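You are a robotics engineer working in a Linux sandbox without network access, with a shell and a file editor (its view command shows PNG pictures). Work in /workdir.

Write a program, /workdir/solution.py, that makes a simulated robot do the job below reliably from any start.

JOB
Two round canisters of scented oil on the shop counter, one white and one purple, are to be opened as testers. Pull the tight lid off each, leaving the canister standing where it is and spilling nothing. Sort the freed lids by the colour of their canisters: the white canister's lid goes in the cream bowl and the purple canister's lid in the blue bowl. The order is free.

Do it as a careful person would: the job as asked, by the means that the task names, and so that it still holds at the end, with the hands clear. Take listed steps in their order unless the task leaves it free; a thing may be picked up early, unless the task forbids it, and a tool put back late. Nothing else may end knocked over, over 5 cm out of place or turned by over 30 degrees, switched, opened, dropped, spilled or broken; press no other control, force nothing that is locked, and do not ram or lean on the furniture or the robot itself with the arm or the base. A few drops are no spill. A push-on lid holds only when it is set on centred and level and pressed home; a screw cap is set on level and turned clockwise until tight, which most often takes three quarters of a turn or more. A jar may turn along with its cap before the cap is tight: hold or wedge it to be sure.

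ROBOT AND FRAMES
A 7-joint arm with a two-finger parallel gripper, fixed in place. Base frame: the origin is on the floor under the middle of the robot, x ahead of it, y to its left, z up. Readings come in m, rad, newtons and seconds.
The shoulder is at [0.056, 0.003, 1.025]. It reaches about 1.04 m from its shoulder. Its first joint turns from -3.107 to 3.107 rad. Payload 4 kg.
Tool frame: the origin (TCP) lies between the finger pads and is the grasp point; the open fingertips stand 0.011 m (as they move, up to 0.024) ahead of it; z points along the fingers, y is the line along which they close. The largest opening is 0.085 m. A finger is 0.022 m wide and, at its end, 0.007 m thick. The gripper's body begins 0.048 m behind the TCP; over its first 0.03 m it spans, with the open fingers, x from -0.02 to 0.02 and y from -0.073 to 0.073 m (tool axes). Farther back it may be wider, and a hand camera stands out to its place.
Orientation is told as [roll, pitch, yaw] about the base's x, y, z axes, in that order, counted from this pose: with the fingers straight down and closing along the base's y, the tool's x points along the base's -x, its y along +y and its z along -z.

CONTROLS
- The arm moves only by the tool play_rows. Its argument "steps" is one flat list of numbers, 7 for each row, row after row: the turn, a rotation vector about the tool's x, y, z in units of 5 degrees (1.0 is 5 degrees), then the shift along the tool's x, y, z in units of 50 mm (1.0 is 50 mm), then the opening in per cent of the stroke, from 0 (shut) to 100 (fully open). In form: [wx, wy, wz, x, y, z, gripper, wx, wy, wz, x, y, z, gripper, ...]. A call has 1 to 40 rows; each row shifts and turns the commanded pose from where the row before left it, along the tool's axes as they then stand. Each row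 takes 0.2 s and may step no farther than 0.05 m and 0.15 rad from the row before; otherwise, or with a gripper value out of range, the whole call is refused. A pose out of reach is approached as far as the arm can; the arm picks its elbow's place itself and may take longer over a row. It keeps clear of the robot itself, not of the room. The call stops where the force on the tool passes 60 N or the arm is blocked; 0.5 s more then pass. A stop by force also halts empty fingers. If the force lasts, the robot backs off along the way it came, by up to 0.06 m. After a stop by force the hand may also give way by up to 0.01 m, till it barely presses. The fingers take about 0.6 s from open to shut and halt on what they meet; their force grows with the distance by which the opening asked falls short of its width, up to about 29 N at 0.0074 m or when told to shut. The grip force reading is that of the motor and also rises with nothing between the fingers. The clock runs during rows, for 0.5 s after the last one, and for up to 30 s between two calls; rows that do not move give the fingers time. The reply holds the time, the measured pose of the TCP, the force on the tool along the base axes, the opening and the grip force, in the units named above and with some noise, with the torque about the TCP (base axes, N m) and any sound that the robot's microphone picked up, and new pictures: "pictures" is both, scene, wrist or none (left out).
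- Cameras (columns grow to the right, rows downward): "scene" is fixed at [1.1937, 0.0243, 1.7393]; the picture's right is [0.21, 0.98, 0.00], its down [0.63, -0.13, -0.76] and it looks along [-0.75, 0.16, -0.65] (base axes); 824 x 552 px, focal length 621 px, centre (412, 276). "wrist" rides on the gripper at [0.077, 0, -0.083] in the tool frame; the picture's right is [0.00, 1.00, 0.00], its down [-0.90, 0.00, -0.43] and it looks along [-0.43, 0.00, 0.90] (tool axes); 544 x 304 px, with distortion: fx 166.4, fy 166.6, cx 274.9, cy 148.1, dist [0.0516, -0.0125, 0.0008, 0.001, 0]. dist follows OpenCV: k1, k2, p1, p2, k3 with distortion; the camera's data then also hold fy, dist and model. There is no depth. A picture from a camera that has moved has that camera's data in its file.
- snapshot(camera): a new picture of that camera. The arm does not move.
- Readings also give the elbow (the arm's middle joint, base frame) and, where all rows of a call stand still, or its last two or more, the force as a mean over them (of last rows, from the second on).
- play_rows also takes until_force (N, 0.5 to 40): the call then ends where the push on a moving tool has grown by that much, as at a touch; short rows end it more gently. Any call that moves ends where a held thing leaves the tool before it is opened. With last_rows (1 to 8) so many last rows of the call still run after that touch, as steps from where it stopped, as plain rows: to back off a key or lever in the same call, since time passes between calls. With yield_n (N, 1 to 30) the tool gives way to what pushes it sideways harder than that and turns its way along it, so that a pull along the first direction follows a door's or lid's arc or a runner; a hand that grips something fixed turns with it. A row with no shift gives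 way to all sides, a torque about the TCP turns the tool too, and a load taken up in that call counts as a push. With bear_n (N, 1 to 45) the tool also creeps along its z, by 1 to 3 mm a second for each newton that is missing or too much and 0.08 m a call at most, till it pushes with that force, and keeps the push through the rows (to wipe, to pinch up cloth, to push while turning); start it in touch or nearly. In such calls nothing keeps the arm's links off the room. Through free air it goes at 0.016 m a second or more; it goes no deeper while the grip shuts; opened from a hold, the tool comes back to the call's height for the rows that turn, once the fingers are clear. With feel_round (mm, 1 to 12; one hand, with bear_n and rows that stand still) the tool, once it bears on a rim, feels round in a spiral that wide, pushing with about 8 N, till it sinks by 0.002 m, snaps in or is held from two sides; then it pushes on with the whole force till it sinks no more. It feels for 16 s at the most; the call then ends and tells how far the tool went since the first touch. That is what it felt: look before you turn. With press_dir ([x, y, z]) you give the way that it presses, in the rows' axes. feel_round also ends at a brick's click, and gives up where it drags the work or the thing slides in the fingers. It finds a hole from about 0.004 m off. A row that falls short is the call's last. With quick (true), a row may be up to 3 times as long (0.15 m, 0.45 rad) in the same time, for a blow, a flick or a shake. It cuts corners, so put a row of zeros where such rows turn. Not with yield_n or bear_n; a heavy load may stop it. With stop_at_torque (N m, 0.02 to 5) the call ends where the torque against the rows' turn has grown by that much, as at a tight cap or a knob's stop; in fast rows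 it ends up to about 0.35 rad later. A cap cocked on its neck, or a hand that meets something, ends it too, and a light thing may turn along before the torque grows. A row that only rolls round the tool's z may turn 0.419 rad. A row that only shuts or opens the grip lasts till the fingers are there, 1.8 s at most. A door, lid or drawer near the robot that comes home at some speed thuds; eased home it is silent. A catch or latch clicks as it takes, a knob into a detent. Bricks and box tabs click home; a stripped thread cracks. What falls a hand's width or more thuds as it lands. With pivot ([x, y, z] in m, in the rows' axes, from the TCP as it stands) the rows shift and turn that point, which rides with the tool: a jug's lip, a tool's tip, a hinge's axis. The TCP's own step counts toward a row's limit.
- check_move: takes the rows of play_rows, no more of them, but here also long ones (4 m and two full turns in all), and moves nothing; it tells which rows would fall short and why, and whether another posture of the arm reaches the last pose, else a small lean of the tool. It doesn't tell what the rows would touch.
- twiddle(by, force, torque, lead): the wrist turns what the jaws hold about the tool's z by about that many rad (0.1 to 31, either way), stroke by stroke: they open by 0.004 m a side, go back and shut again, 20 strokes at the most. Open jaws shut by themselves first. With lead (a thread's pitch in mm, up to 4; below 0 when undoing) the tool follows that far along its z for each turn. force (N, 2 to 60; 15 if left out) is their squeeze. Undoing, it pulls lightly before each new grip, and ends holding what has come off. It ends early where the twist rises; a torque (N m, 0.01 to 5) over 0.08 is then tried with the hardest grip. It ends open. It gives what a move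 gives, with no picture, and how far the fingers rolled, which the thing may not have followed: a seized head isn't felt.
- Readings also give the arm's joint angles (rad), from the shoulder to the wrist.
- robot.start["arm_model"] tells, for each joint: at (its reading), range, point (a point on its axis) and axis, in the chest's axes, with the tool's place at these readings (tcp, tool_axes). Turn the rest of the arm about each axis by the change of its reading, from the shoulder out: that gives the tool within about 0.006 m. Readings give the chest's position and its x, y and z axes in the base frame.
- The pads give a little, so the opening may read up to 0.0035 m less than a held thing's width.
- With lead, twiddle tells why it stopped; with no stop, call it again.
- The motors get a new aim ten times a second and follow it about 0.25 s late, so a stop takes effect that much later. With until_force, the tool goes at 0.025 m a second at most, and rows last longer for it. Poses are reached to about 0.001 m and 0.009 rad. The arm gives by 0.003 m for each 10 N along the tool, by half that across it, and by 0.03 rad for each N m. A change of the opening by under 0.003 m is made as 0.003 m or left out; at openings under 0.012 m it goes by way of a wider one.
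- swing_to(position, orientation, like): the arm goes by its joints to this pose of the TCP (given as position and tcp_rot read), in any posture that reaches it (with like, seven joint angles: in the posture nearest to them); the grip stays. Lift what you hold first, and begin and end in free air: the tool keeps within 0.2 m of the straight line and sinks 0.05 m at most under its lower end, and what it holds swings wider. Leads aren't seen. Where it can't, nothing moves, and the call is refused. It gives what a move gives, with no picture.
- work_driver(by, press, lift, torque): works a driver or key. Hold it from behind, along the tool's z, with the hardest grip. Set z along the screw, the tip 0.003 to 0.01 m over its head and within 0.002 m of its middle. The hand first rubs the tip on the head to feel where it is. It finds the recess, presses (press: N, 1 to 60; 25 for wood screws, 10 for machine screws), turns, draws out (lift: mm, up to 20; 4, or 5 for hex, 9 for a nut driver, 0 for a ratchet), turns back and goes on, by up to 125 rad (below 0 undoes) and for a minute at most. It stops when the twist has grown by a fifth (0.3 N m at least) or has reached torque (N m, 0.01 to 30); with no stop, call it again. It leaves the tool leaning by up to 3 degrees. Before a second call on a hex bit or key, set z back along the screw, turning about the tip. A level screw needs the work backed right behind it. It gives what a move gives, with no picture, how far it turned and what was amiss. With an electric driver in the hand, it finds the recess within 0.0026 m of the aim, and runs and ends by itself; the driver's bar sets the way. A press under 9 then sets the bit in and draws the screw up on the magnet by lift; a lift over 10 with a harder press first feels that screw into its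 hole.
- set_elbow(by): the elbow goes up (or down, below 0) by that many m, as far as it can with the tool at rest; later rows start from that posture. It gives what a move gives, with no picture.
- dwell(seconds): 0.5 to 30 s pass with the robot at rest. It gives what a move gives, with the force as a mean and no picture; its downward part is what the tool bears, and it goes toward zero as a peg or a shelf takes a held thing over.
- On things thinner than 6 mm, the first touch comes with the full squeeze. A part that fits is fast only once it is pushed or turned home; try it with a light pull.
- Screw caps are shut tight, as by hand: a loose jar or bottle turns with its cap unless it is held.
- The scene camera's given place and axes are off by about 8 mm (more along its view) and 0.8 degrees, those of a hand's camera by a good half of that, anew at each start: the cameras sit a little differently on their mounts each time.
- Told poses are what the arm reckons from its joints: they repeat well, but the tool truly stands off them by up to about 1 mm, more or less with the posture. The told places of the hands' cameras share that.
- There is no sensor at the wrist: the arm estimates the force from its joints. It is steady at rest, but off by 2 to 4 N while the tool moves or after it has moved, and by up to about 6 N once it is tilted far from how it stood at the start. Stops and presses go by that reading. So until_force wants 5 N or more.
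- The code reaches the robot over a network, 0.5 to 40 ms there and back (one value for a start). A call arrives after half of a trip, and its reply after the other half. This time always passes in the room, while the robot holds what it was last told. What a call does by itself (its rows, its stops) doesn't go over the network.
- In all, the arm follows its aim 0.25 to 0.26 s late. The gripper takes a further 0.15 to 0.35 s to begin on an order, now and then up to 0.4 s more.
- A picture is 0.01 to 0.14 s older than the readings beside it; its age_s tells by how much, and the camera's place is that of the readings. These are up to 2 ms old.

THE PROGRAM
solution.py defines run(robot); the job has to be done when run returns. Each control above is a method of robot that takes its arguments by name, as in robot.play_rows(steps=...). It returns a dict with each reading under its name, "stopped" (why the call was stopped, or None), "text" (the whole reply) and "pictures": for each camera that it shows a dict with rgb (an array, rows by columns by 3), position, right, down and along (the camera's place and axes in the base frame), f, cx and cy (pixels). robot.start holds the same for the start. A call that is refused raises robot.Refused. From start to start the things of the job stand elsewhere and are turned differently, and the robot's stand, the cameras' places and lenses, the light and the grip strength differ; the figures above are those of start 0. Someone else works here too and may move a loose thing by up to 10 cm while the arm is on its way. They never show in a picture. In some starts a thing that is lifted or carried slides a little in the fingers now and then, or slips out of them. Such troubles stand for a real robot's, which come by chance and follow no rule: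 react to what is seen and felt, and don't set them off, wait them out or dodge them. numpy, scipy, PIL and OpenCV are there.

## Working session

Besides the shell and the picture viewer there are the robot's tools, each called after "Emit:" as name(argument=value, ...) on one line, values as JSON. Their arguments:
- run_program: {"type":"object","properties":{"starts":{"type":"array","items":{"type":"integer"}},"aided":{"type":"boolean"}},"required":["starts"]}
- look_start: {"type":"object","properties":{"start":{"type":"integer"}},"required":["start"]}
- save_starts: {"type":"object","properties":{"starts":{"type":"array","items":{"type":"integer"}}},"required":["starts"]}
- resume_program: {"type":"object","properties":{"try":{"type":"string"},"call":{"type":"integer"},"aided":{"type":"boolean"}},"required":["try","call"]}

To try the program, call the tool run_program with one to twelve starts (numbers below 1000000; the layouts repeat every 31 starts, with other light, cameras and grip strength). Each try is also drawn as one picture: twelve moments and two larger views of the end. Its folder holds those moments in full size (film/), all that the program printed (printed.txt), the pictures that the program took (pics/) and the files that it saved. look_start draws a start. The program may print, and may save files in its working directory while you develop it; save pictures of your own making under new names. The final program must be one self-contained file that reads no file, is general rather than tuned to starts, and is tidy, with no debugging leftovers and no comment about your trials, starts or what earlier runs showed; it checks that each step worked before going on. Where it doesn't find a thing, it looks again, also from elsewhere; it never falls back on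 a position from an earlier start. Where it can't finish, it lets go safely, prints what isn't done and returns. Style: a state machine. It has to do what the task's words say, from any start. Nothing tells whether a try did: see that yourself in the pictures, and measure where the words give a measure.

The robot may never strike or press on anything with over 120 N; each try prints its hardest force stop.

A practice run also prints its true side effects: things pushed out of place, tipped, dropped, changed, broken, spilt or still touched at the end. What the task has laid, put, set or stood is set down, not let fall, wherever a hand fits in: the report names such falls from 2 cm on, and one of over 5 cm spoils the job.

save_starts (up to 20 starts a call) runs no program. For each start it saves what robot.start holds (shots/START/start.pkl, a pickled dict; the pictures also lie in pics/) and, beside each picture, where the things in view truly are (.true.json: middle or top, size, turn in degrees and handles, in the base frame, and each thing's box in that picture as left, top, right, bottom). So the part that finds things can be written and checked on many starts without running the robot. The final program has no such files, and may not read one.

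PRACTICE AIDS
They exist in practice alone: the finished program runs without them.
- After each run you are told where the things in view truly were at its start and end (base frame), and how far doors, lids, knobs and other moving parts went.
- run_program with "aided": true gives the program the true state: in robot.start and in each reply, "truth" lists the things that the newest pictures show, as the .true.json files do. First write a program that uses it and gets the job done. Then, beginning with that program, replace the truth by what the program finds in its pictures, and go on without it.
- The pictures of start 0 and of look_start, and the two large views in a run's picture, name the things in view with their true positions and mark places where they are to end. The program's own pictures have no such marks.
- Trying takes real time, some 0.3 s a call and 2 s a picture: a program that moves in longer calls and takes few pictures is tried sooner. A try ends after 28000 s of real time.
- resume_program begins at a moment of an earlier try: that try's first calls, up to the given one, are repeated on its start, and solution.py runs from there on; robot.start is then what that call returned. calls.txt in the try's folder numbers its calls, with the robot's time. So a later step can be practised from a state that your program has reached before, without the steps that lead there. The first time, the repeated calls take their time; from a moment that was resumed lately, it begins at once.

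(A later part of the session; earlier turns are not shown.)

View /workdir/pics/sheet0.png

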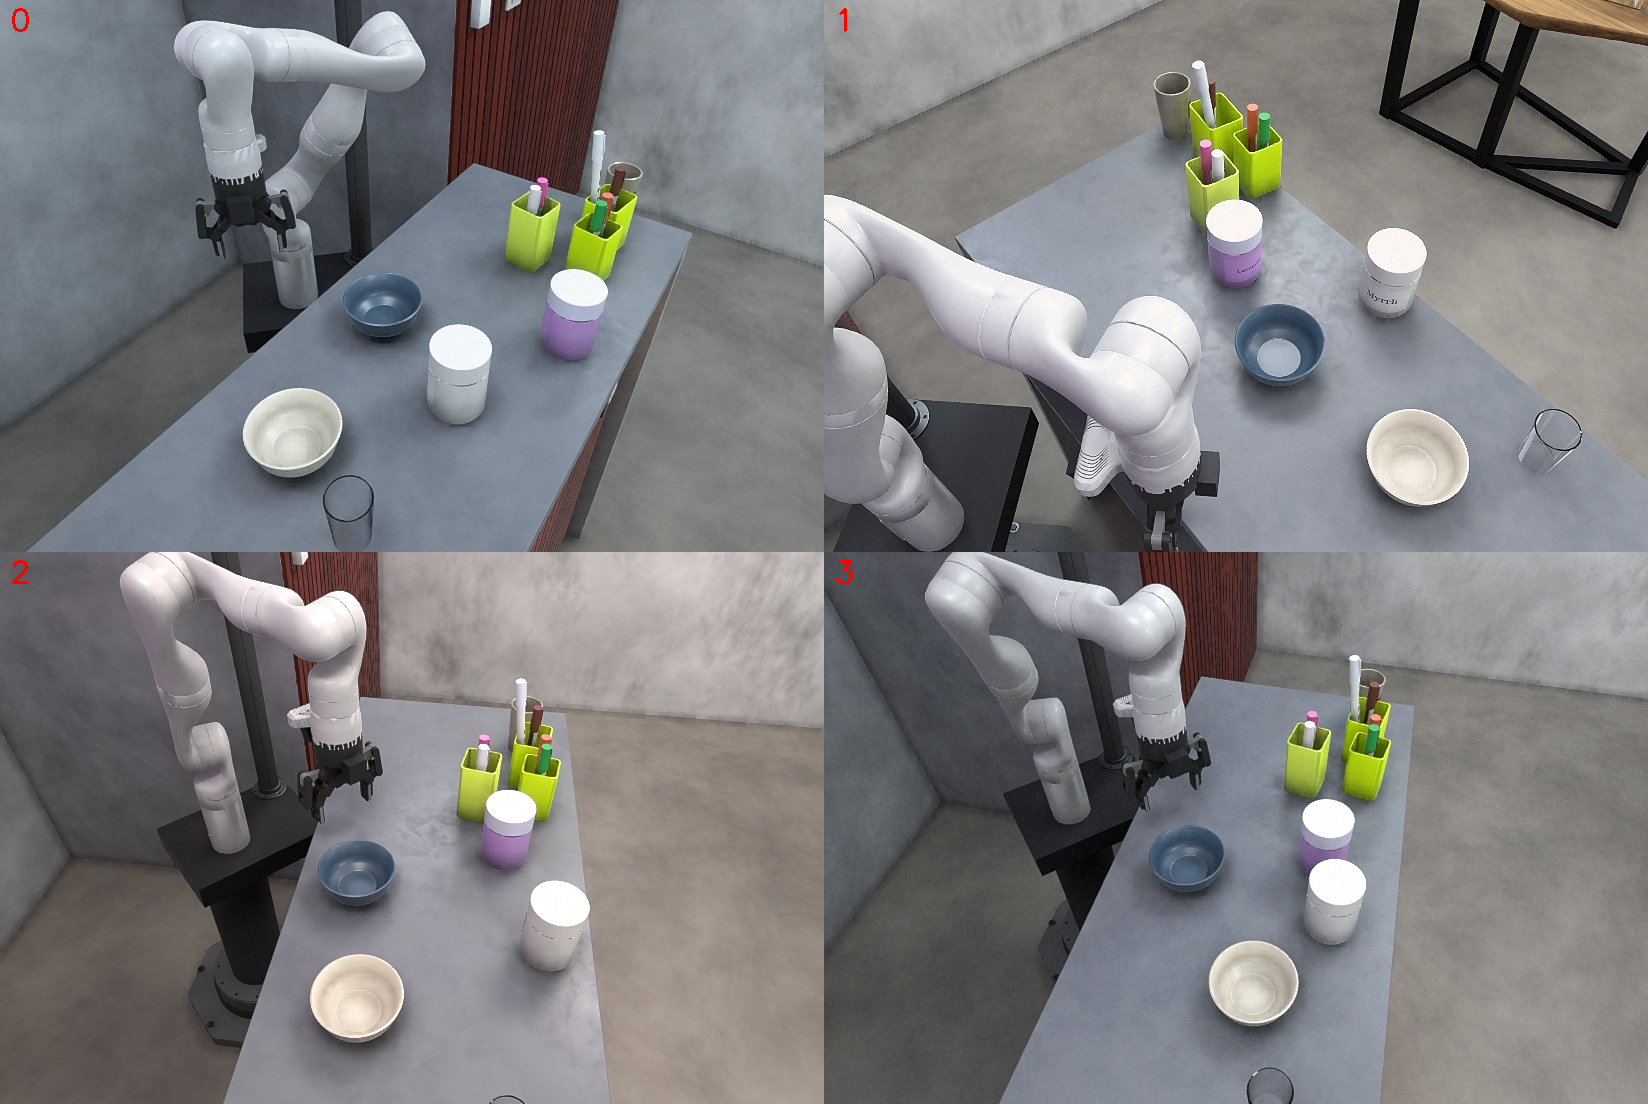

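View /workdir/pics/sheet1.png

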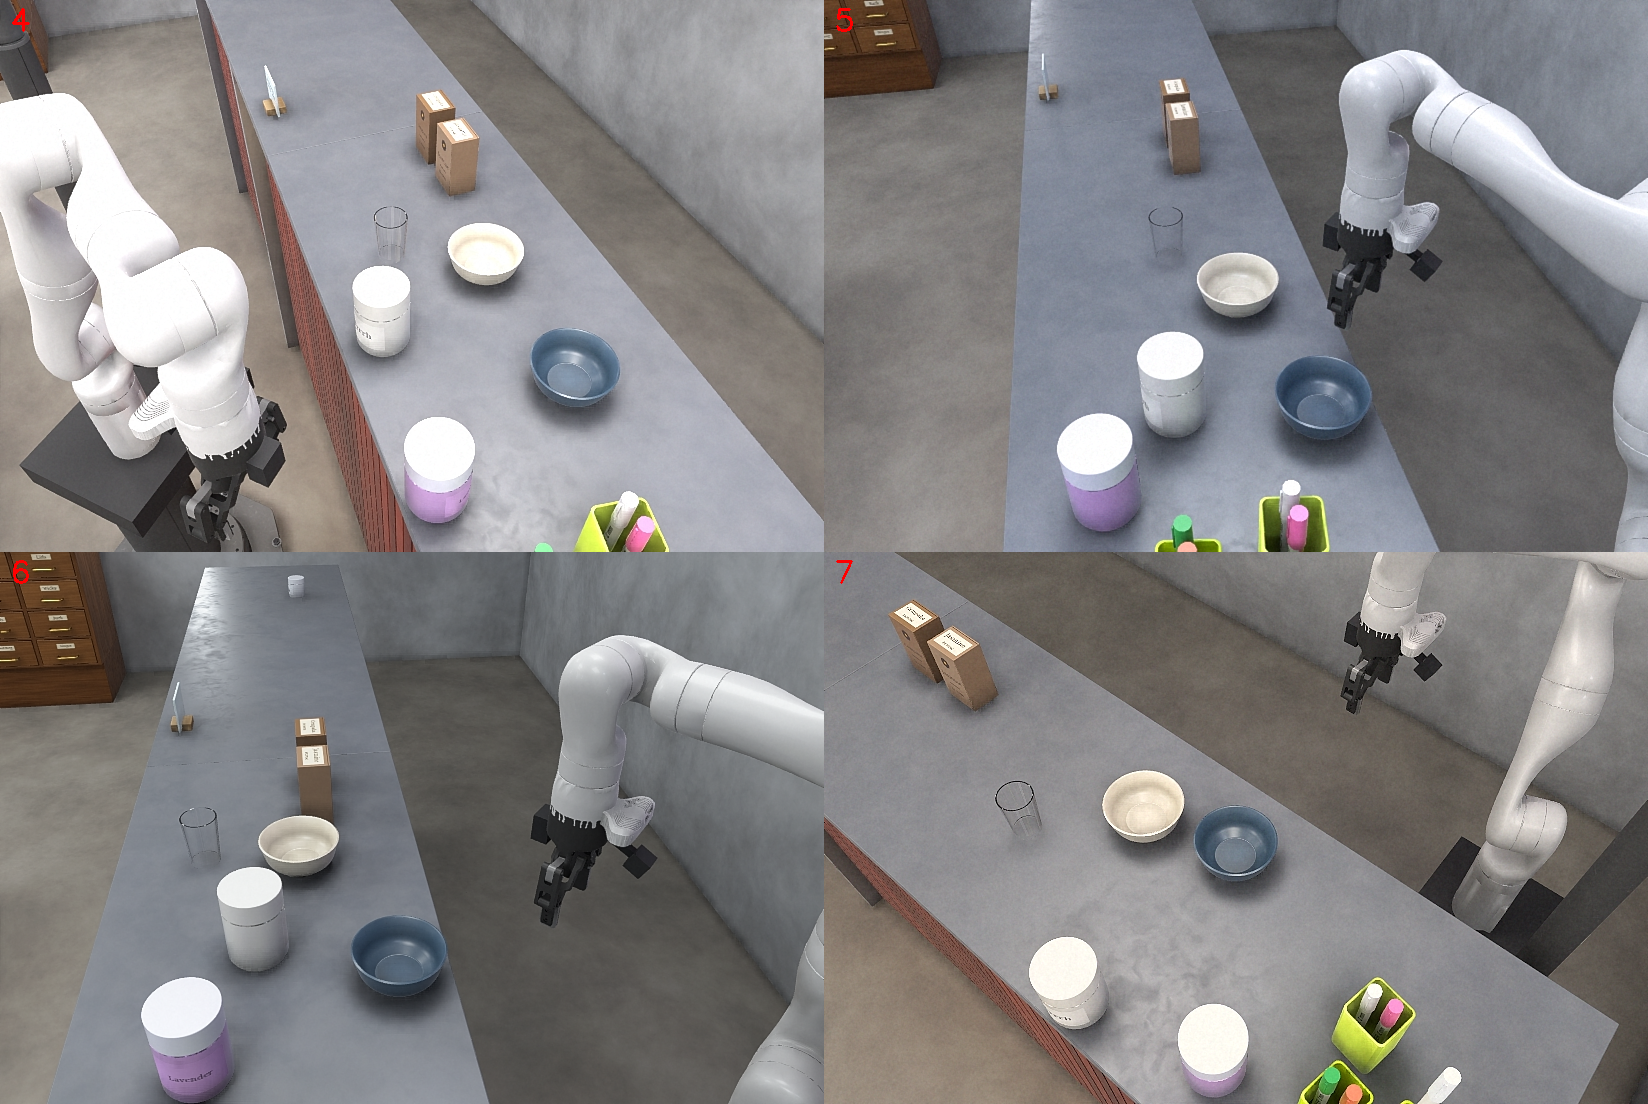

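View /workdir/pics/sheet2.png

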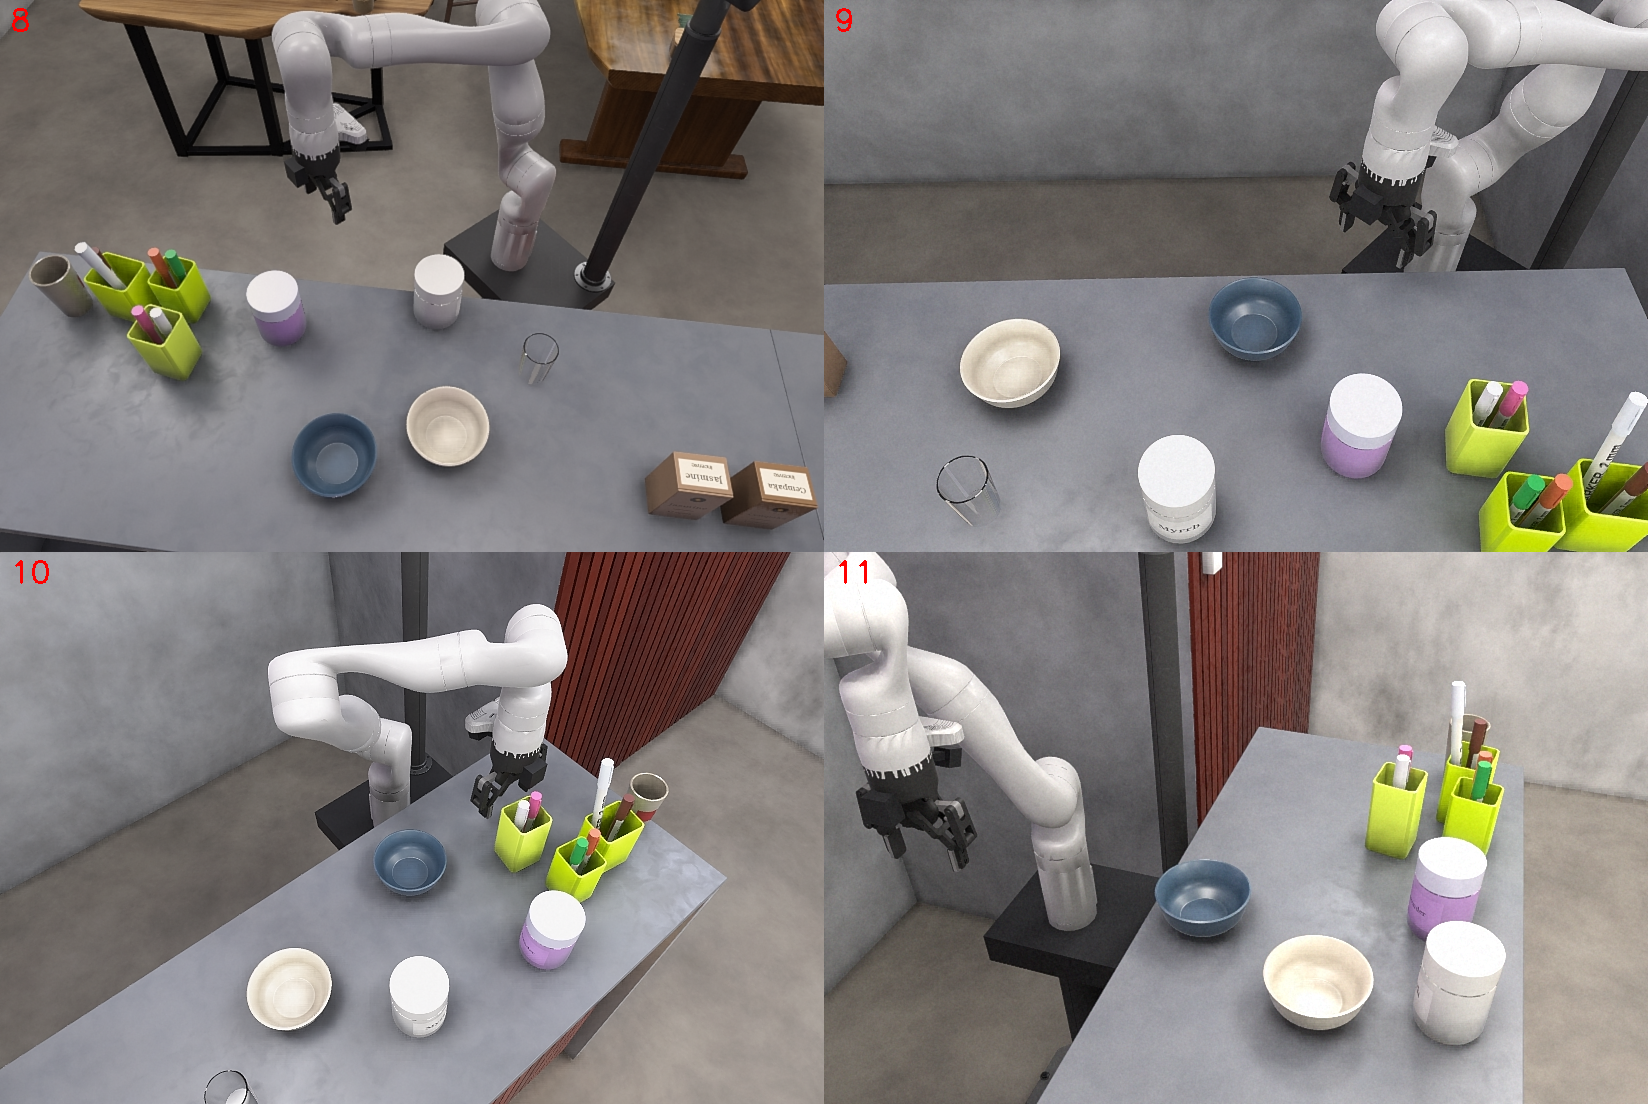

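View /workdir/pics/sheet3.png

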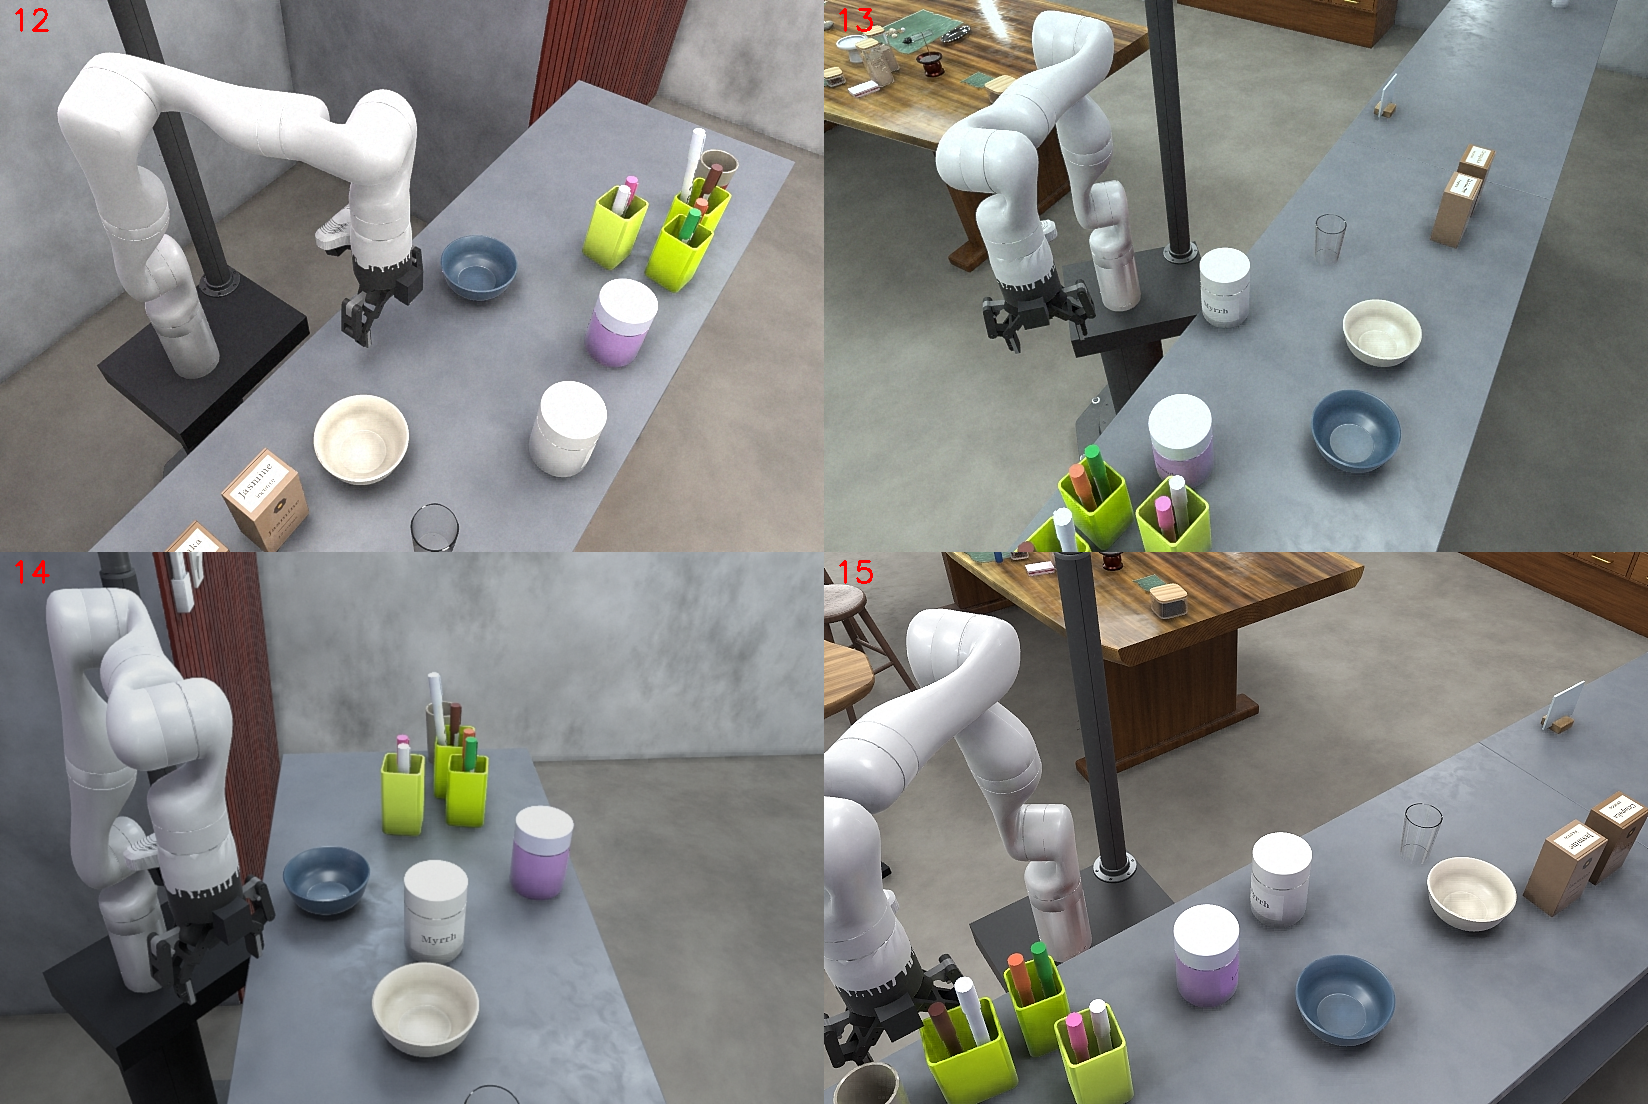

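View /workdir/pics/sheet4.png

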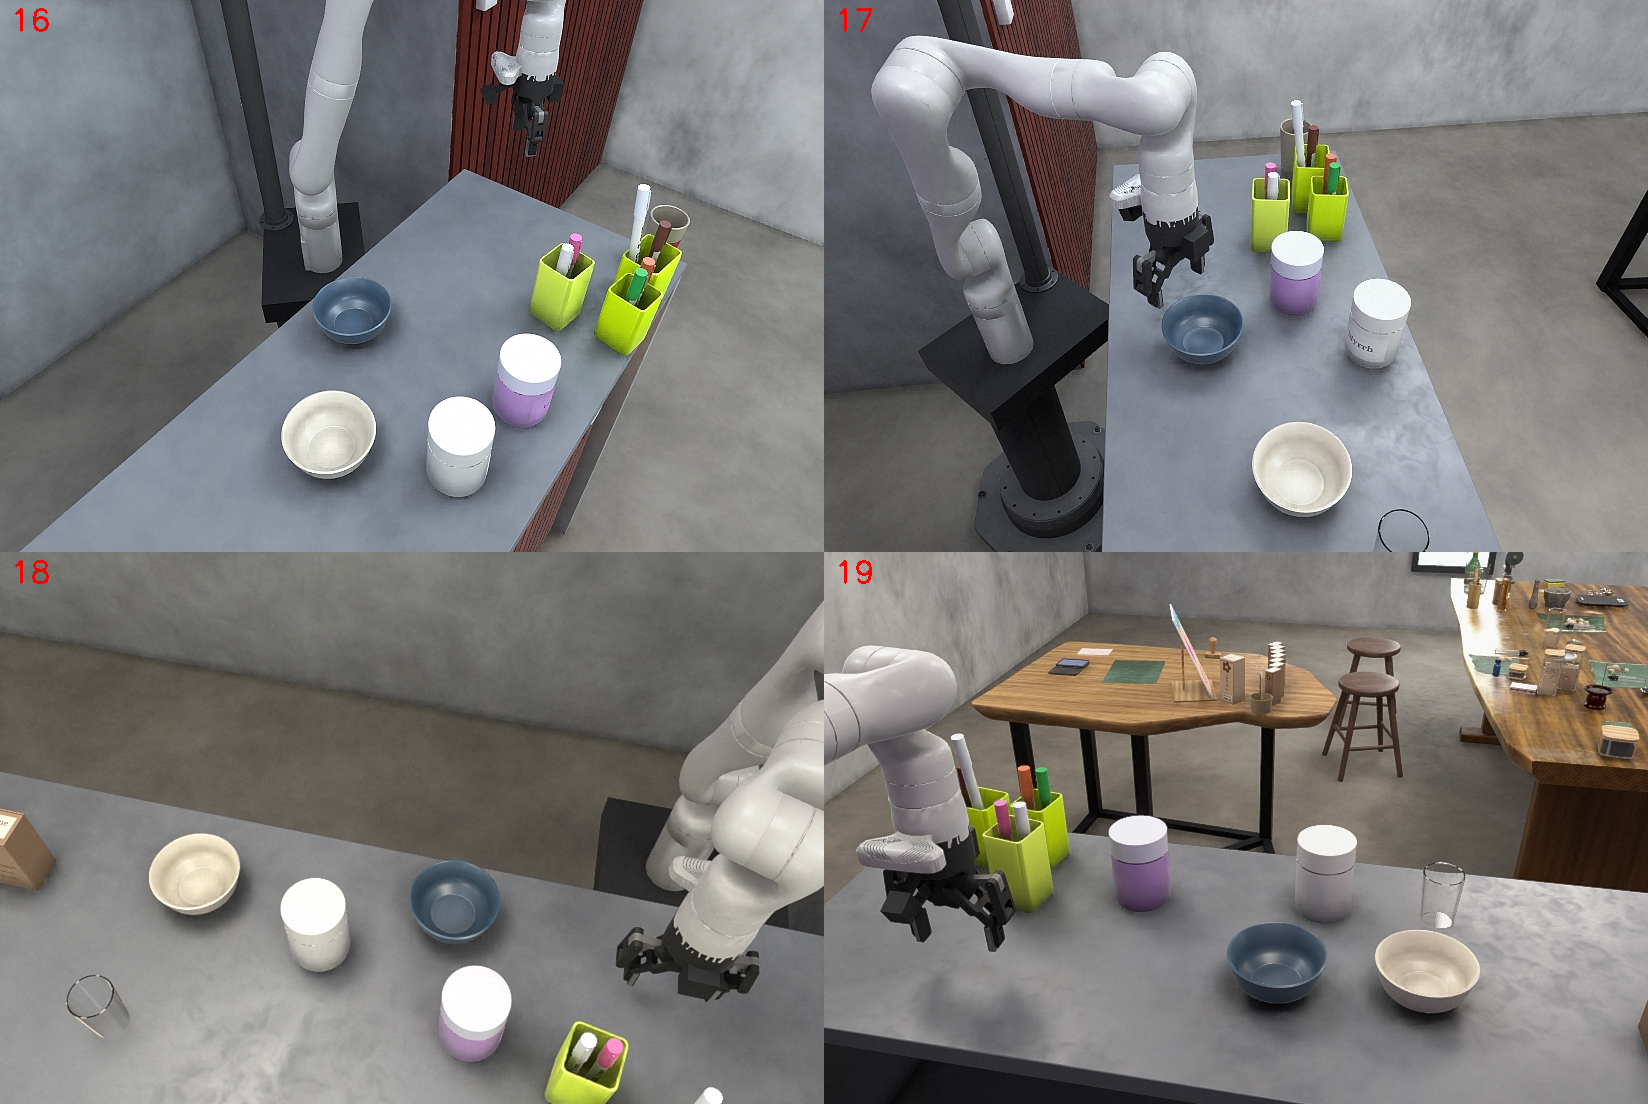

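```bash
cd /workdir; mkdir -p dev
python3 - <<'E'
import pickle,json,numpy as np
for s in range(31):
    try: d=pickle.load(open(f'shots/{s}/start.pkl','rb'))
    except: continue
    t=json.load(open(f'shots/{s}/pics/000_scene.true.json'))['things']
    c=[x for x in t if x['name']=='lidded canister']; b=[x for x in t if x['name']=='mixing bowl']
    f=lambda x:'(%.2f %4.0f)'%(np.hypot(x['centre'][0]-.056,x['centre'][1]),np.degrees(np.arctan2(x['centre'][1],x['centre'][0]-.056)))
    print(s,'can',*map(f,c),'bowl',*map(f,b),np.round(d['joint angles'],2), d['position'][:2], set((x['size'][0],x['foot_top_z'][1]) for x in c+b))
print(set(x['name'] for s in range(20) for x in json.load(open(f'shots/{s}/pics/000_scene.true.json'))['things']))
E
cat > dev/base.py <<'E'
import numpy as np, cv2, time, pickle
from scipy.spatial.transform import Rotation as Rot
np.set_printoptions(precision=4, suppress=True, linewidth=200)
R0 = np.diag([-1., 1., -1.])
UP = np.array([0, 0, 1.])
def rot_of(rpy): return Rot.from_euler('xyz', rpy).as_matrix() @ R0
def rpy_of(R): return Rot.from_matrix(R @ R0).as_euler('xyz')
def tool_rot(az, tilt):
    """camera on top; fingers point along azimuth az, tilt from straight down"""
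    h = np.array([np.cos(az), np.sin(az), 0])
    z = np.sin(tilt) * h - np.cos(tilt) * UP
    x = np.cos(tilt) * h + np.sin(tilt) * UP
    return np.column_stack([x, np.cross(z, x), z])
class Kin:
    def __init__(s, start):
        m = start['arm_model']; c = np.array(start['chest position'])
        s.at = np.array(m['at']); s.rng = np.array(m['range'])
        s.pt = np.array(m['point']) + c; s.ax = np.array(m['axis']); s.ax /= np.linalg.norm(s.ax, axis=1)[:, None]
        s.tcp = np.array(m['tcp']) + c; s.R = Rot.from_matrix(np.array(m['tool_axes']).T).as_matrix()
    def fk(s, q):
        R = np.eye(3); t = np.zeros(3); P = []; A = []
        Rs = Rot.from_rotvec(s.ax * (q - s.at)[:, None]).as_matrix()
        for i in range(7):
            P.append(R @ s.pt[i] + t); A.append(R @ s.ax[i])
            t = t + R @ (s.pt[i] - Rs[i] @ s.pt[i]); R = R @ Rs[i]
        return R @ s.tcp + t, R @ s.R, np.array(P), np.array(A)
    def ik(s, p, R, q):
        q = np.array(q, float)
        for it in range(100):
            pp, RR, P, A = s.fk(q)
            e = np.r_[p - pp, 0.3 * Rot.from_matrix(R @ RR.T).as_rotvec()]
            if np.linalg.norm(e) < 2e-4: return q
            J = np.vstack([np.cross(A, pp - P).T, 0.3 * A.T])
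            d = J.T @ np.linalg.solve(J @ J.T + 1e-3 * np.eye(6), e)
            q = np.clip(q + d * min(1, 0.3 / np.abs(d).max()), s.rng[:, 0], s.rng[:, 1])
        return None
class Arm:
    def __init__(s, robot):
        s.r = robot; s.last = robot.start; s.grip = 100
    @property
    def p(s): return np.array(s.last['position'])
    @property
    def R(s): return rot_of(s.last['tcp_rot'])
    def rows(s, p, R, v=0.03, w=0.12, grip=None, p0=None, R0_=None):
        p0 = s.p if p0 is None else p0; Ra = s.R if R0_ is None else R0_
        g = s.grip if grip is None else grip
        rv = Rot.from_matrix(Ra.T @ R).as_rotvec()
        n = int(max(1, np.ceil(np.linalg.norm(p - p0) / v), np.ceil(np.linalg.norm(rv) / w)))
        out = []
        for i in range(n):
            Ri = Ra @ Rot.from_rotvec(rv * i / n).as_matrix()
            out += list(rv / n / np.radians(5)) + list(Ri.T @ (p - p0) / n / 0.05) + [g]
        return [float(x) for x in out]
    def go(s, p, R=None, v=0.03, w=0.12, **kw):
        R = s.R if R is None else R
        rows = s.rows(np.array(p, float), R, v, w)
        for k in range(0, len(rows), 280):
            s.last = s.r.play_rows(steps=rows[k:k + 280], **kw)
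        return s.last
    def hand(s, g, n=1, **kw):
        s.grip = g
        s.last = s.r.play_rows(steps=[0, 0, 0, 0, 0, 0, g] * n, **kw); return s.last
    def show(s, tag, truth=False):
        l = s.last
        print(tag, 't', l['time_s'], 'p', l['position'], 'rpy', l['tcp_rot'], 'F', l['ft_force'], 'M', l['moment'], 'gap', l['finger_gap'], l['finger_force'], 'stop', l['stopped'], [x for x in l['text'].split('\n') if 'sound' in x.lower() or 'hear' in x.lower()])
        if truth:
            for t in l.get('truth', []):
                if 'canister' in t['name']: print('     ', t['name'], t['centre'], t['yaw'], t['tilt'])
E
cat > dev/e1.py <<'E'
def run(robot):
    a = Arm(robot); k = Kin(robot.start)
    T = robot.start['truth']
    print(type(T), T if isinstance(T, dict) else T[0])
    lids = [t for t in T if t['name'] == 'canister lid']
    c = np.array(lids[0]['centre'])
    az = np.arctan2(c[1], c[0] - 0.056); R = tool_rot(az, np.radians(60))
    a.go(a.p + [0, 0, 0.22]); a.show('up'); print(a.last['text'])
    g = c + [0, 0, 0.006]
    pre = g - 0.08 * R[:, 2] + [0, 0, 0.08]
    for q7 in (-1.57, 1.57):
      for q1 in (az, -az, np.pi-az, -np.pi-az,):
        for sg in (1,-1):
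            q = k.ik(pre, R, [q1, 0.5*sg, 0, 1.2, 0, 0.7, q7]); print(q, None if q is None else k.fk(q)[2][3])
    a.last = robot.swing_to(position=list(pre), orientation=list(rpy_of(R))); a.show('swing'); print(a.last['text'])
    a.go(g - 0.08 * R[:, 2], R, pictures='both'); a.show('pre', 1); print(a.last['text'])
    a.go(g, R, v=0.01, pictures='both'); a.show('at', 1); print(g, rpy_of(R))
    a.hand(0, pictures='wrist'); a.show('shut', 1)
    for i in range(8):
        a.go(a.p + [0, 0, 0.003], R, pictures='scene'); a.show('pull', 1)
E
cat dev/base.py dev/e1.py > solution.py
```

```text
0 can (0.67   17) (0.69   34) bowl (0.67   -1) (0.49   16) [-2.23 -0.62 -1.13  1.57 -0.58  1.82 -2.12] [0.3696, -0.0538] {(0.116, 1.128), (0.076, 1.176)}
1 can (0.74   21) (0.56   32) bowl (0.71    0) (0.56   15) [ 0.14  0.31  0.47  1.24 -0.14  1.62 -2.84] [0.4932, -0.0762] {(0.116, 1.128), (0.076, 1.176)}
2 can (0.84   11) (0.69   20) bowl (0.75   -8) (0.56    1) [-0.22  0.35 -0.6   1.22  0.2   1.62  2.81] [0.4919, 0.0713] {(0.116, 1.128), (0.076, 1.176)}
3 can (0.77   14) (0.70   21) bowl (0.79    2) (0.56    6) [-0.37  0.45 -1.    1.21  0.37  1.67  2.6 ] [0.4875, 0.0947] {(0.116, 1.128), (0.076, 1.176)}
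4 can (0.47   19) (0.60   -3) bowl (0.63   33) (0.73   15) [-0.04  0.31  0.44  1.24 -0.13  1.62 -2.69] [0.477, -0.1426] {(0.116, 1.128), (0.076, 1.176)}
5 can (0.58   17) (0.62   30) bowl (0.60   -5) (0.41   10) [ 0.07  0.31  0.43  1.24 -0.13  1.62 -2.81] [0.4901, -0.0931] {(0.116, 1.128), (0.076, 1.176)}
6 can (0.65   22) (0.66   38) bowl (0.69    6) (0.47   21) [-0.1  -0.    0.    1.59  0.    1.55 -3.04] [0.3727, -0.0314] {(0.116, 1.128), (0.076, 1.176)}
7 can (0.73   64) (0.63   77) bowl (0.60   42) (0.48   51) [ 1.95 -0.56  1.17  1.62  0.52  1.74  2.4 ] [0.3729, 0.0133] {(0.116, 1.128), (0.076, 1.176)}
8 can (0.43   23) (0.62    3) bowl (0.62   33) (0.73   22) [ 0.05  0.31  0.46  1.24 -0.14  1.62 -2.76] [0.4859, -0.1118] {(0.116, 1.128), (0.076, 1.176)}
9 can (0.75    7) (0.58   18) bowl (0.78  -13) (0.52   -1) [-1.82 -0.43 -1.29  1.57 -0.42  1.69 -2.63] [0.3717, 0.0317] {(0.116, 1.128), (0.076, 1.176)}
10 can (0.59  -33) (0.55  -11) bowl (0.58  -51) (0.36  -31) [-1.    0.66 -1.96  1.57  0.62  1.81  2.26] [0.3725, 0.0181] {(0.116, 1.128), (0.076, 1.176)}
11 can (0.75   63) (0.68   73) bowl (0.64   56) (0.46   54) [ 1.95 -0.56  1.18  1.62  0.52  1.74  2.4 ] [0.3735, 0.014] {(0.116, 1.128), (0.076, 1.176)}
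12 can (0.72    7) (0.75   21) bowl (0.53   -8) (0.55   28) [-0.18  0.35 -0.6   1.22  0.2   1.62  2.77] [0.4887, 0.0888] {(0.116, 1.128), (0.076, 1.176)}
13 can (0.44   21) (0.65    3) bowl (0.65   34) (0.73   21) [ 0.04  0.31  0.47  1.24 -0.14  1.62 -2.74] [0.4844, -0.1179] {(0.116, 1.128), (0.076, 1.176)}
14 can (0.57   14) (0.67   29) bowl (0.64    3) (0.41   15) [ 0.08  0.31  0.44  1.24 -0.13  1.62 -2.81] [0.4905, -0.0915] {(0.116, 1.128), (0.076, 1.176)}
15 can (0.42   24) (0.43    3) bowl (0.66   35) (0.58   13) [-0.6   0.31  0.21  1.23 -0.06  1.61 -2.34] [0.3872, -0.2978] {(0.116, 1.128), (0.076, 1.176)}
16 can (0.78  -78) (0.73  -68) bowl (0.71  -89) (0.51  -83) [-0.01  0.31  0.38  1.24 -0.11  1.62 -2.77] [0.4852, -0.1149] {(0.116, 1.128), (0.076, 1.176)}
17 can (0.74   15) (0.60   21) bowl (0.75   -3) (0.52    6) [-0.28  0.39 -0.78  1.22  0.27  1.64  2.7 ] [0.4884, 0.0898] {(0.116, 1.128), (0.076, 1.176)}
18 can (0.70  -49) (0.62  -31) bowl (0.82  -60) (0.53  -44) [ 0.1   0.31  0.49  1.24 -0.14  1.62 -2.78] [0.489, -0.0967] {(0.116, 1.128), (0.076, 1.176)}
19 can (0.69  -41) (0.54  -23) bowl (0.70  -57) (0.55  -49) [-0.11 -0.    0.02  1.59  0.    1.55 -3.01] [0.3715, -0.0407] {(0.116, 1.128), (0.076, 1.176)}
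21 can (0.69   16) (0.54   26) bowl (0.69   -1) (0.47    3) [ 0.05  0.31  0.47  1.24 -0.14  1.62 -2.75] [0.4853, -0.1142] {(0.116, 1.128), (0.076, 1.176)}
22 can (0.83    7) (0.68   25) bowl (0.72   -4) (0.54   13) [-0.3   0.39 -0.78  1.22  0.27  1.64  2.72] [0.49, 0.0829] {(0.116, 1.128), (0.076, 1.176)}
23 can (0.76    5) (0.66   14) bowl (0.77  -13) (0.53   -6) [-1.    0.66 -1.96  1.57  0.62  1.81  2.26] [0.3724, 0.0183] {(0.116, 1.128), (0.076, 1.176)}
24 can (0.79    5) (0.73   19) bowl (0.75   -9) (0.60   -3) [-1.94 -0.61 -1.13  1.57 -0.57  1.82 -2.4 ] [0.3718, 0.0325] {(0.116, 1.128), (0.076, 1.176)}
25 can (0.72   20) (0.57   32) bowl (0.61    8) (0.46   20) [-2.13 -0.51 -1.23  1.57 -0.48  1.74 -2.28] [0.3706, -0.0474] {(0.116, 1.128), (0.076, 1.176)}
26 can (0.70   14) (0.61   34) bowl (0.57    2) (0.41   15) [ 0.03  0.3   0.32  1.24 -0.1   1.61 -2.86] [0.4919, -0.0824] {(0.116, 1.128), (0.076, 1.176)}
28 can (0.74  -32) (0.59  -12) bowl (0.60  -44) (0.45  -27) [-1.    0.66 -1.96  1.57  0.62  1.8   2.25] [0.3727, 0.0205] {(0.116, 1.128), (0.076, 1.176)}
29 can (0.78    2) (0.71   24) bowl (0.71   -5) (0.53   11) [-0.31  0.38 -0.74  1.22  0.25  1.64  2.77] [0.4919, 0.0661] {(0.116, 1.128), (0.076, 1.176)}
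30 can (0.65   56) (0.62   69) bowl (0.60   37) (0.42   51) [-0.14  0.   -0.06  1.59 -0.    1.55 -3.06] [0.3727, -0.0232] {(0.116, 1.128), (0.076, 1.176)}
{'small glass', 'tip cup', 'marker cap', 'canister lid', 'pen pot', 'kraft gift box', 'mixing bowl', 'marker pen', 'lidded canister'}
```

Emit:
run_program(starts=[0], aided=true)

```text
start 0: the program ran to its end; ended at 23 s after 13 calls; force stops 0; side effects: canister a was pushed out of place; canister a/cap is still touched; picture: runs/003_start0/film.png
truly, at the start (base frame, m): lidded canister middle [0.699, 0.199, 1.128], turned -36.0 degrees; canister lid middle [0.699, 0.199, 1.173], turned -36.0 degrees; mixing bowl middle [0.73, -0.011, 1.104], turned -148.0 degrees; lidded canister middle [0.624, 0.385, 1.128], turned -49.0 degrees; canister lid middle [0.624, 0.385, 1.173], turned -49.0 degrees; mixing bowl middle [0.529, 0.132, 1.104], turned -15.0 degrees
truly, at the end (base frame, m): lidded canister middle [0.699, 0.199, 1.151], turned -36.0 degrees; canister lid middle [0.699, 0.199, 1.196], turned -36.0 degrees; mixing bowl middle [0.73, -0.011, 1.104], turned -148.0 degrees; lidded canister middle [0.624, 0.385, 1.128], turned -49.0 degrees; canister lid middle [0.624, 0.385, 1.173], turned -49.0 degrees; mixing bowl middle [0.529, 0.132, 1.104], turned -15.0 degrees; small glass middle [0.854, 0.041, 1.119], turned 135.0 degrees; marker cap middle [0.438, 0.388, 1.206], turned 135.0 degrees; marker cap middle [0.498, 0.469, 1.206], turned 135.0 degrees; marker pen middle [0.497, 0.469, 1.151], turned 135.0 degrees; pen pot middle [0.427, 0.397, 1.135], turned 125.0 degrees; marker cap middle [0.419, 0.406, 1.206], turned 135.0 degrees; marker pen middle [0.419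, 0.406, 1.151], turned 135.0 degrees; pen pot middle [0.487, 0.479, 1.129], turned 125.0 degrees; marker cap middle [0.479, 0.488, 1.206], turned 135.0 degrees; marker pen middle [0.479, 0.487, 1.151], turned 135.0 degrees
anister lid [0.699, 0.198, 1.173] -36.0 1
      lidded canister [0.624, 0.385, 1.128] -49.0 0
      canister lid [0.624, 0.385, 1.173] -49.0 0
pull t 18.8 p [0.6996, 0.1991, 1.1838] rpy [0.01, 1.054, -2.836] F [0.5, 0.6, -2.3] M [-0.11, 0.24, 0.18] gap 0.0756 28.9 stop None []
      lidded canister [0.7, 0.198, 1.132] -37.0 1
      canister lid [0.699, 0.199, 1.178] -37.0 1
      lidded canister [0.624, 0.385, 1.128] -49.0 0
      canister lid [0.624, 0.385, 1.173] -49.0 0
pull t 19.5 p [0.6996, 0.1991, 1.1868] rpy [0.002, 1.045, -2.835] F [1.4, 1.1, -2.3] M [-0.02, 0.46, 0.03] gap 0.0756 28.8 stop None []
      lidded canister [0.699, 0.198, 1.136] -36.0 0
      canister lid [0.699, 0.199, 1.181] -36.0 0
      lidded canister [0.624, 0.385, 1.128] -49.0 0
      canister lid [0.624, 0.385, 1.173] -49.0 0
pull t 20.2 p [0.6996, 0.1986, 1.19] rpy [-0.012, 1.046, -2.854] F [1.2, 0.3, -2.0] M [-0.06, 0.41, 0.16] gap 0.0756 28.5 stop None []
      lidded canister [0.699, 0.198, 1.139] -37.0 0
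      canister lid [0.699, 0.198, 1.184] -37.0 0
      lidded canister [0.624, 0.385, 1.128] -49.0 0
      canister lid [0.624, 0.385, 1.173] -49.0 0
pull t 21.0 p [0.6995, 0.1992, 1.1936] rpy [0.014, 1.049, -2.831] F [1.8, -0.1, -1.5] M [-0.06, 0.63, 0.28] gap 0.0756 29.0 stop None []
      lidded canister [0.699, 0.198, 1.142] -37.0 1
      canister lid [0.699, 0.199, 1.188] -37.0 1
      lidded canister [0.624, 0.385, 1.128] -49.0 0
      canister lid [0.624, 0.385, 1.173] -49.0 0
pull t 21.7 p [0.6998, 0.1992, 1.1967] rpy [-0.011, 1.045, -2.852] F [1.3, 0.3, -2.0] M [0.04, 0.5, 0.15] gap 0.0756 28.4 stop None []
      lidded canister [0.699, 0.199, 1.145] -37.0 0
      canister lid [0.7, 0.199, 1.191] -37.0 0
      lidded canister [0.624, 0.385, 1.128] -49.0 0
      canister lid [0.624, 0.385, 1.173] -49.0 0
pull t 22.5 p [0.6988, 0.199, 1.1999] rpy [-0.011, 1.045, -2.852] F [0.7, 0.2, -2.1] M [0.03, 0.33, 0.12] gap 0.0756 29.1 stop None []
      lidded canister [0.699, 0.199, 1.149] -37.0 0
      canister lid [0.699, 0.199, 1.194] -37.0 0
      lidded canister [0.624, 0.385, 1.128] -49.0 0
      canister lid [0.624, 0.385, 1.173] -49.0 0
pull t 23.2 p [0.6997, 0.1995, 1.202] rpy [0.014, 1.045, -2.825] F [0.9, 0.7, -2.3] M [-0.14, 0.29, 0.1] gap 0.0756 28.6 stop None []
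      lidded canister [0.699, 0.199, 1.151] -36.0 1
      canister lid [0.699, 0.199, 1.196] -36.0 1
      lidded canister [0.624, 0.385, 1.128] -49.0 0
      canister lid [0.624, 0.385, 1.173] -49.0 0
```

```bash
cd /workdir; head -c 6000 runs/003_start0/printed.txt; ls runs/003_start0 runs/003_start0/pics; cat runs/003_start0/calls.txt | cut -c1-200
```

```text
<class 'list'> {'name': 'lidded canister', 'centre': [0.699, 0.199, 1.128], 'size': [0.076, 0.076, 0.097], 'yaw': -36.0, 'tilt': 0, 'foot_top_z': [1.079, 1.176]}
up t 3.2 p [0.3692, -0.0538, 1.2777] rpy [-0.002, -0.002, -0.004] F [1.1, -1.0, -1.4] M [0.17, 0.2, 0.03] gap 0.0851 0.0 stop None []
time_s: 3.2
position: [0.3692, -0.0538, 1.2777]
tcp_rot: [-0.002, -0.002, -0.004]
ft_force: [1.1, -1.0, -1.4]
moment: [0.17, 0.2, 0.03]
finger_gap: 0.0851
finger_force: 0.0
joint angles: [-2.78, -0.115, -2.395, 1.004, -0.086, 2.049, -2.803]
elbow: [0.1031, 0.0343, 1.442]
out of reach, approached as far as the arm can: row 6 (row 6: joint 6 at its end (1 is at the shoulder); short by 0.016 m and 0.0 rad)
joints allow a turn about the tool's z of: [0.175, -5.76]
chest position: [-0.0001, 0.0001, 1.0249]
chest axes: [[1.0, 0.0, 0.0], [0.0, 1.0, 0.0], [0.0, 0.0, 1.0]]
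[ 0.0872  0.0499 -0.2266  1.4953  0.0335  0.5507 -0.0256] [ 0.0798 -0.0037  1.4452]
[ 1.1827  0.0314  0.9296  1.5248 -0.101   0.5525  0.0877] [0.0742 0.014  1.4453]
[-0.0875  0.0584 -0.4155  1.4903  0.068   0.5513 -0.0512] [ 0.0812 -0.0077  1.4451]
[ 0.8153  0.0321  0.5419  1.5164 -0.0593  0.5511  0.0495] [0.076  0.0079 1.4453]
[ 2.8043 -1.0799  0.676   1.519   1.9885  1.8311 -0.8003] [ 0.4105 -0.1156  1.2267]
[ 2.5003 -0.8199  0.9982  1.5254  1.5937  1.3658 -0.8981] [ 0.3084 -0.1751  1.3158]
None None
None None
[ 0.478   0.0377  0.1886  1.5069 -0.0247  0.5506  0.0203] [0.0775 0.003  1.4453]
[-0.5066  0.0974 -0.8929  1.4805  0.2089  0.5578 -0.1538] [ 0.0876 -0.0241  1.4441]
[ 0.189   0.0458 -0.1169  1.4984  0.0138  0.5504 -0.0099] [ 0.0791 -0.0018  1.4452]
[-0.7067  0.1483 -1.166   1.4766  0.3763  0.5766 -0.2779] [ 0.0968 -0.0435  1.4419]
None None
[ 0.786   0.0325  0.5118  1.5154 -0.058   0.5512  0.0486] [0.0761 0.0076 1.4453]
[-2.0871 -0.9412 -0.8227  1.4829 -1.7963  1.6444  0.8613] [0.2227 0.3019 1.2688]
[-1.9221 -0.7625 -1.0307  1.4796 -1.5516  1.3519  0.8961] [0.1533 0.2796 1.3253]
swing t 11.9 p [0.6325, 0.1787, 1.2989] rpy [0.002, 1.044, -2.841] F [1.2, -0.8, 1.6] M [-0.1, 0.24, 0.32] gap 0.0851 0.0 stop None []
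time_s: 11.9
position: [0.6325, 0.1787, 1.2989]
tcp_rot: [0.002, 1.044, -2.841]
ft_force: [1.2, -0.8, 1.6]
moment: [-0.1, 0.24, 0.32]
finger_gap: 0.0851
finger_force: 0.0
joint angles: [-0.22, 0.068, -0.565, 1.484, 0.112, 0.559, -0.087]
elbow: [0.0831, -0.0119, 1.4449]
chest position: [-0.0001, 0.0001, 1.0249]
chest axes: [[1.0, 0.0, 0.0], [0.0, 1.0, 0.0], [0.0, 0.0, 1.0]]
pre t 13.2 p [0.6333, 0.1786, 1.2192] rpy [0.003, 1.047, -2.84] F [1.7, 0.5, 1.7] M [-0.16, 0.38, 0.13] gap 0.0851 0.1 stop None []
      lidded canister [0.699, 0.199, 1.128] -36.0 0
      canister lid [0.699, 0.199, 1.173] -36.0 0
      lidded canister [0.624, 0.385, 1.128] -49.0 0
      canister lid [0.624, 0.385, 1.173] -49.0 0
time_s: 13.2
position: [0.6333, 0.1786, 1.2192]
tcp_rot: [0.003, 1.047, -2.84]
ft_force: [1.7, 0.5, 1.7]
moment: [-0.16, 0.38, 0.13]
finger_gap: 0.0851
finger_force: 0.1
joint angles: [-0.185, 0.087, -0.529, 1.723, 0.204, 0.302, -0.178]
elbow: [0.0919, -0.0119, 1.4441]
joints allow a turn about the tool's z of: [3.142, -4.014]
chest position: [-0.0001, 0.0001, 1.0249]
chest axes: [[1.0, 0.0, 0.0], [0.0, 1.0, 0.0], [0.0, 0.0, 1.0]]
at t 15.4 p [0.6993, 0.1992, 1.1787] rpy [0.001, 1.047, -2.841] F [0.4, 1.4, 2.4] M [-0.14, 0.36, 0.17] gap 0.0851 0.1 stop None []
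      lidded canister [0.699, 0.199, 1.128] -36.0 0
      canister lid [0.699, 0.199, 1.173] -36.0 0
      lidded canister [0.624, 0.385, 1.128] -49.0 0
      canister lid [0.624, 0.385, 1.173] -49.0 0
[0.699 0.199 1.179] [ 0.      1.0472 -2.8415]
shut t 17.0 p [0.699, 0.1995, 1.1789] rpy [-0.009, 1.051, -2.85] F [0.2, 0.8, 2.2] M [-0.14, 0.27, 0.19] gap 0.0756 29.0 stop None []
      lidded canister [0.699, 0.199, 1.128] -37.0 0
      canister lid [0.699, 0.199, 1.173] -37.0 0
      lidded canister [0.624, 0.385, 1.128] -49.0 0
      canister lid [0.624, 0.385, 1.173] -49.0 0
pull t 17.8 p [0.6992, 0.1982, 1.1793] rpy [0.0, 1.042, -2.838] F [0.4, 0.5, -1.5] M [-0.13, 0.33, 0.24] gap 0.0756 28.7 stop None []
      lidded canister [0.699, 0.198, 1.128] -36.0 0
      canister lid [0.699, 0.198, 1.173] -36.0 1
      lidded canister [0.624, 0.385, 1.128] -49.0 0
      canister lid [0.624, 0.385, 1.173] -49.0 0
pull t 18.8 p [0.6996, 0.1991, 1.1838] rpy [0.01, 1.054, -2.836] F [0.5, 0.6, -2.3] M [-0.11, 0.24, 0.18] gap 0.0756 28.9 stop None []
      lidded canister [0.7, 0.198, 1.132] -37.0 1
      canister lid [0.699, 0.199, 1.178] -37.0 1
      lidded canister [0.624, 0.385, 1.128] -49.0 0
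      canister lid [0.624, 0.385, 1.173] -49.0 0
pull t 19.5 p [0.6996, 0.1991, 1.1868] rpy [0.002, 1.045, -2.835] F [1.4, 1.1, -2.3] M [-0.02, 0.46, 0.03] gap 0.0756 28.8 stop None []
      lidded canister [0.699, 0.198, 1.136] -36.0 0
      canister lid [0.699, 0.199, 1.181] -36.0 0
      lidded canister [0.624, 0.385, 1.128] -49.0 0
      canister lid [0.624, 0.385, 1.173] -49.0 0
pull t 20.2 p [0.6996, 0.1986, 1.19] rpy [-0.012, 1.046, -2.854] F [1.2, 0.3, -2.0] M [-0.06, 0.41, 0.16] gap 0.0756 28.5 stop None []
      lidded canister [0.699, 0.198, 1.139] -37.0 0
      canister lid [0.699, 0.198, 1.184] -37.0 0
      lidded canister [0.624, 0.385, 1.128] -49.0 0
      canister lid [0.624, 0.385, 1.173] -49.0 0
pull t 21.0 p [0.6995, 0.1992, 1.1936] rpy [0.014, 1.049, -2.831] F [1.8, -0.1, -1.5] M [-0.06, 0.63, 0.28] gap 0.0756 29.0 stop None []
      lidded canister [0.699, 0.198, 1.142] -37.0 1
      canister lid [0.699, 0.199, 1.188] -37.0 1
      lidded canister [0.624, 0.385, 1.128] -49.0 0
      canister lid [0.624, 0.385, 1.173] -49.0 0
pull t 21.7 p [0.6998, 0.1992, 1.1967] rpy [-0.011, 1.045, -2.852] F [1.3, 0.3, -2.0] M [0.04, 0.5, 0.15] gap 0.0756 28.4 stop None []
      lidded canister [0.699, 0.199, 1.145] -37.0 0
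      canister lid [0.7, 0.199, 1.191] -37.0 0
      lidded canister [0.624, 0.385, 1.128] -49.0 0
      canister lid [0.624, 0.385, 1.173] -49.0 0
pull t 22.5 pruns/003_start0:
calls.txt
film
film.png
pics
printed.txt
solution.py

runs/003_start0/pics:
000_scene.json
000_scene.png
000_wrist.json
000_wrist.png
004_scene.json
004_scene.png
004_wrist.json
004_wrist.png
005_scene.json
005_scene.png
005_wrist.json
005_wrist.png
006_wrist.json
006_wrist.png
007_scene.json
007_scene.png
008_scene.json
008_scene.png
009_scene.json
009_scene.png
010_scene.json
010_scene.png
011_scene.json
011_scene.png
012_scene.json
012_scene.png
013_scene.json
013_scene.png
014_scene.json
014_scene.png
1 3.2 s play_rows
2 11.9 s swing_to
3 13.2 s play_rows
4 15.4 s play_rows
5 17.0 s play_rows
6 17.8 s play_rows
7 18.8 s play_rows
8 19.5 s play_rows
9 20.2 s play_rows
10 21.0 s play_rows
11 21.7 s play_rows
12 22.5 s play_rows
13 23.2 s play_rows
```

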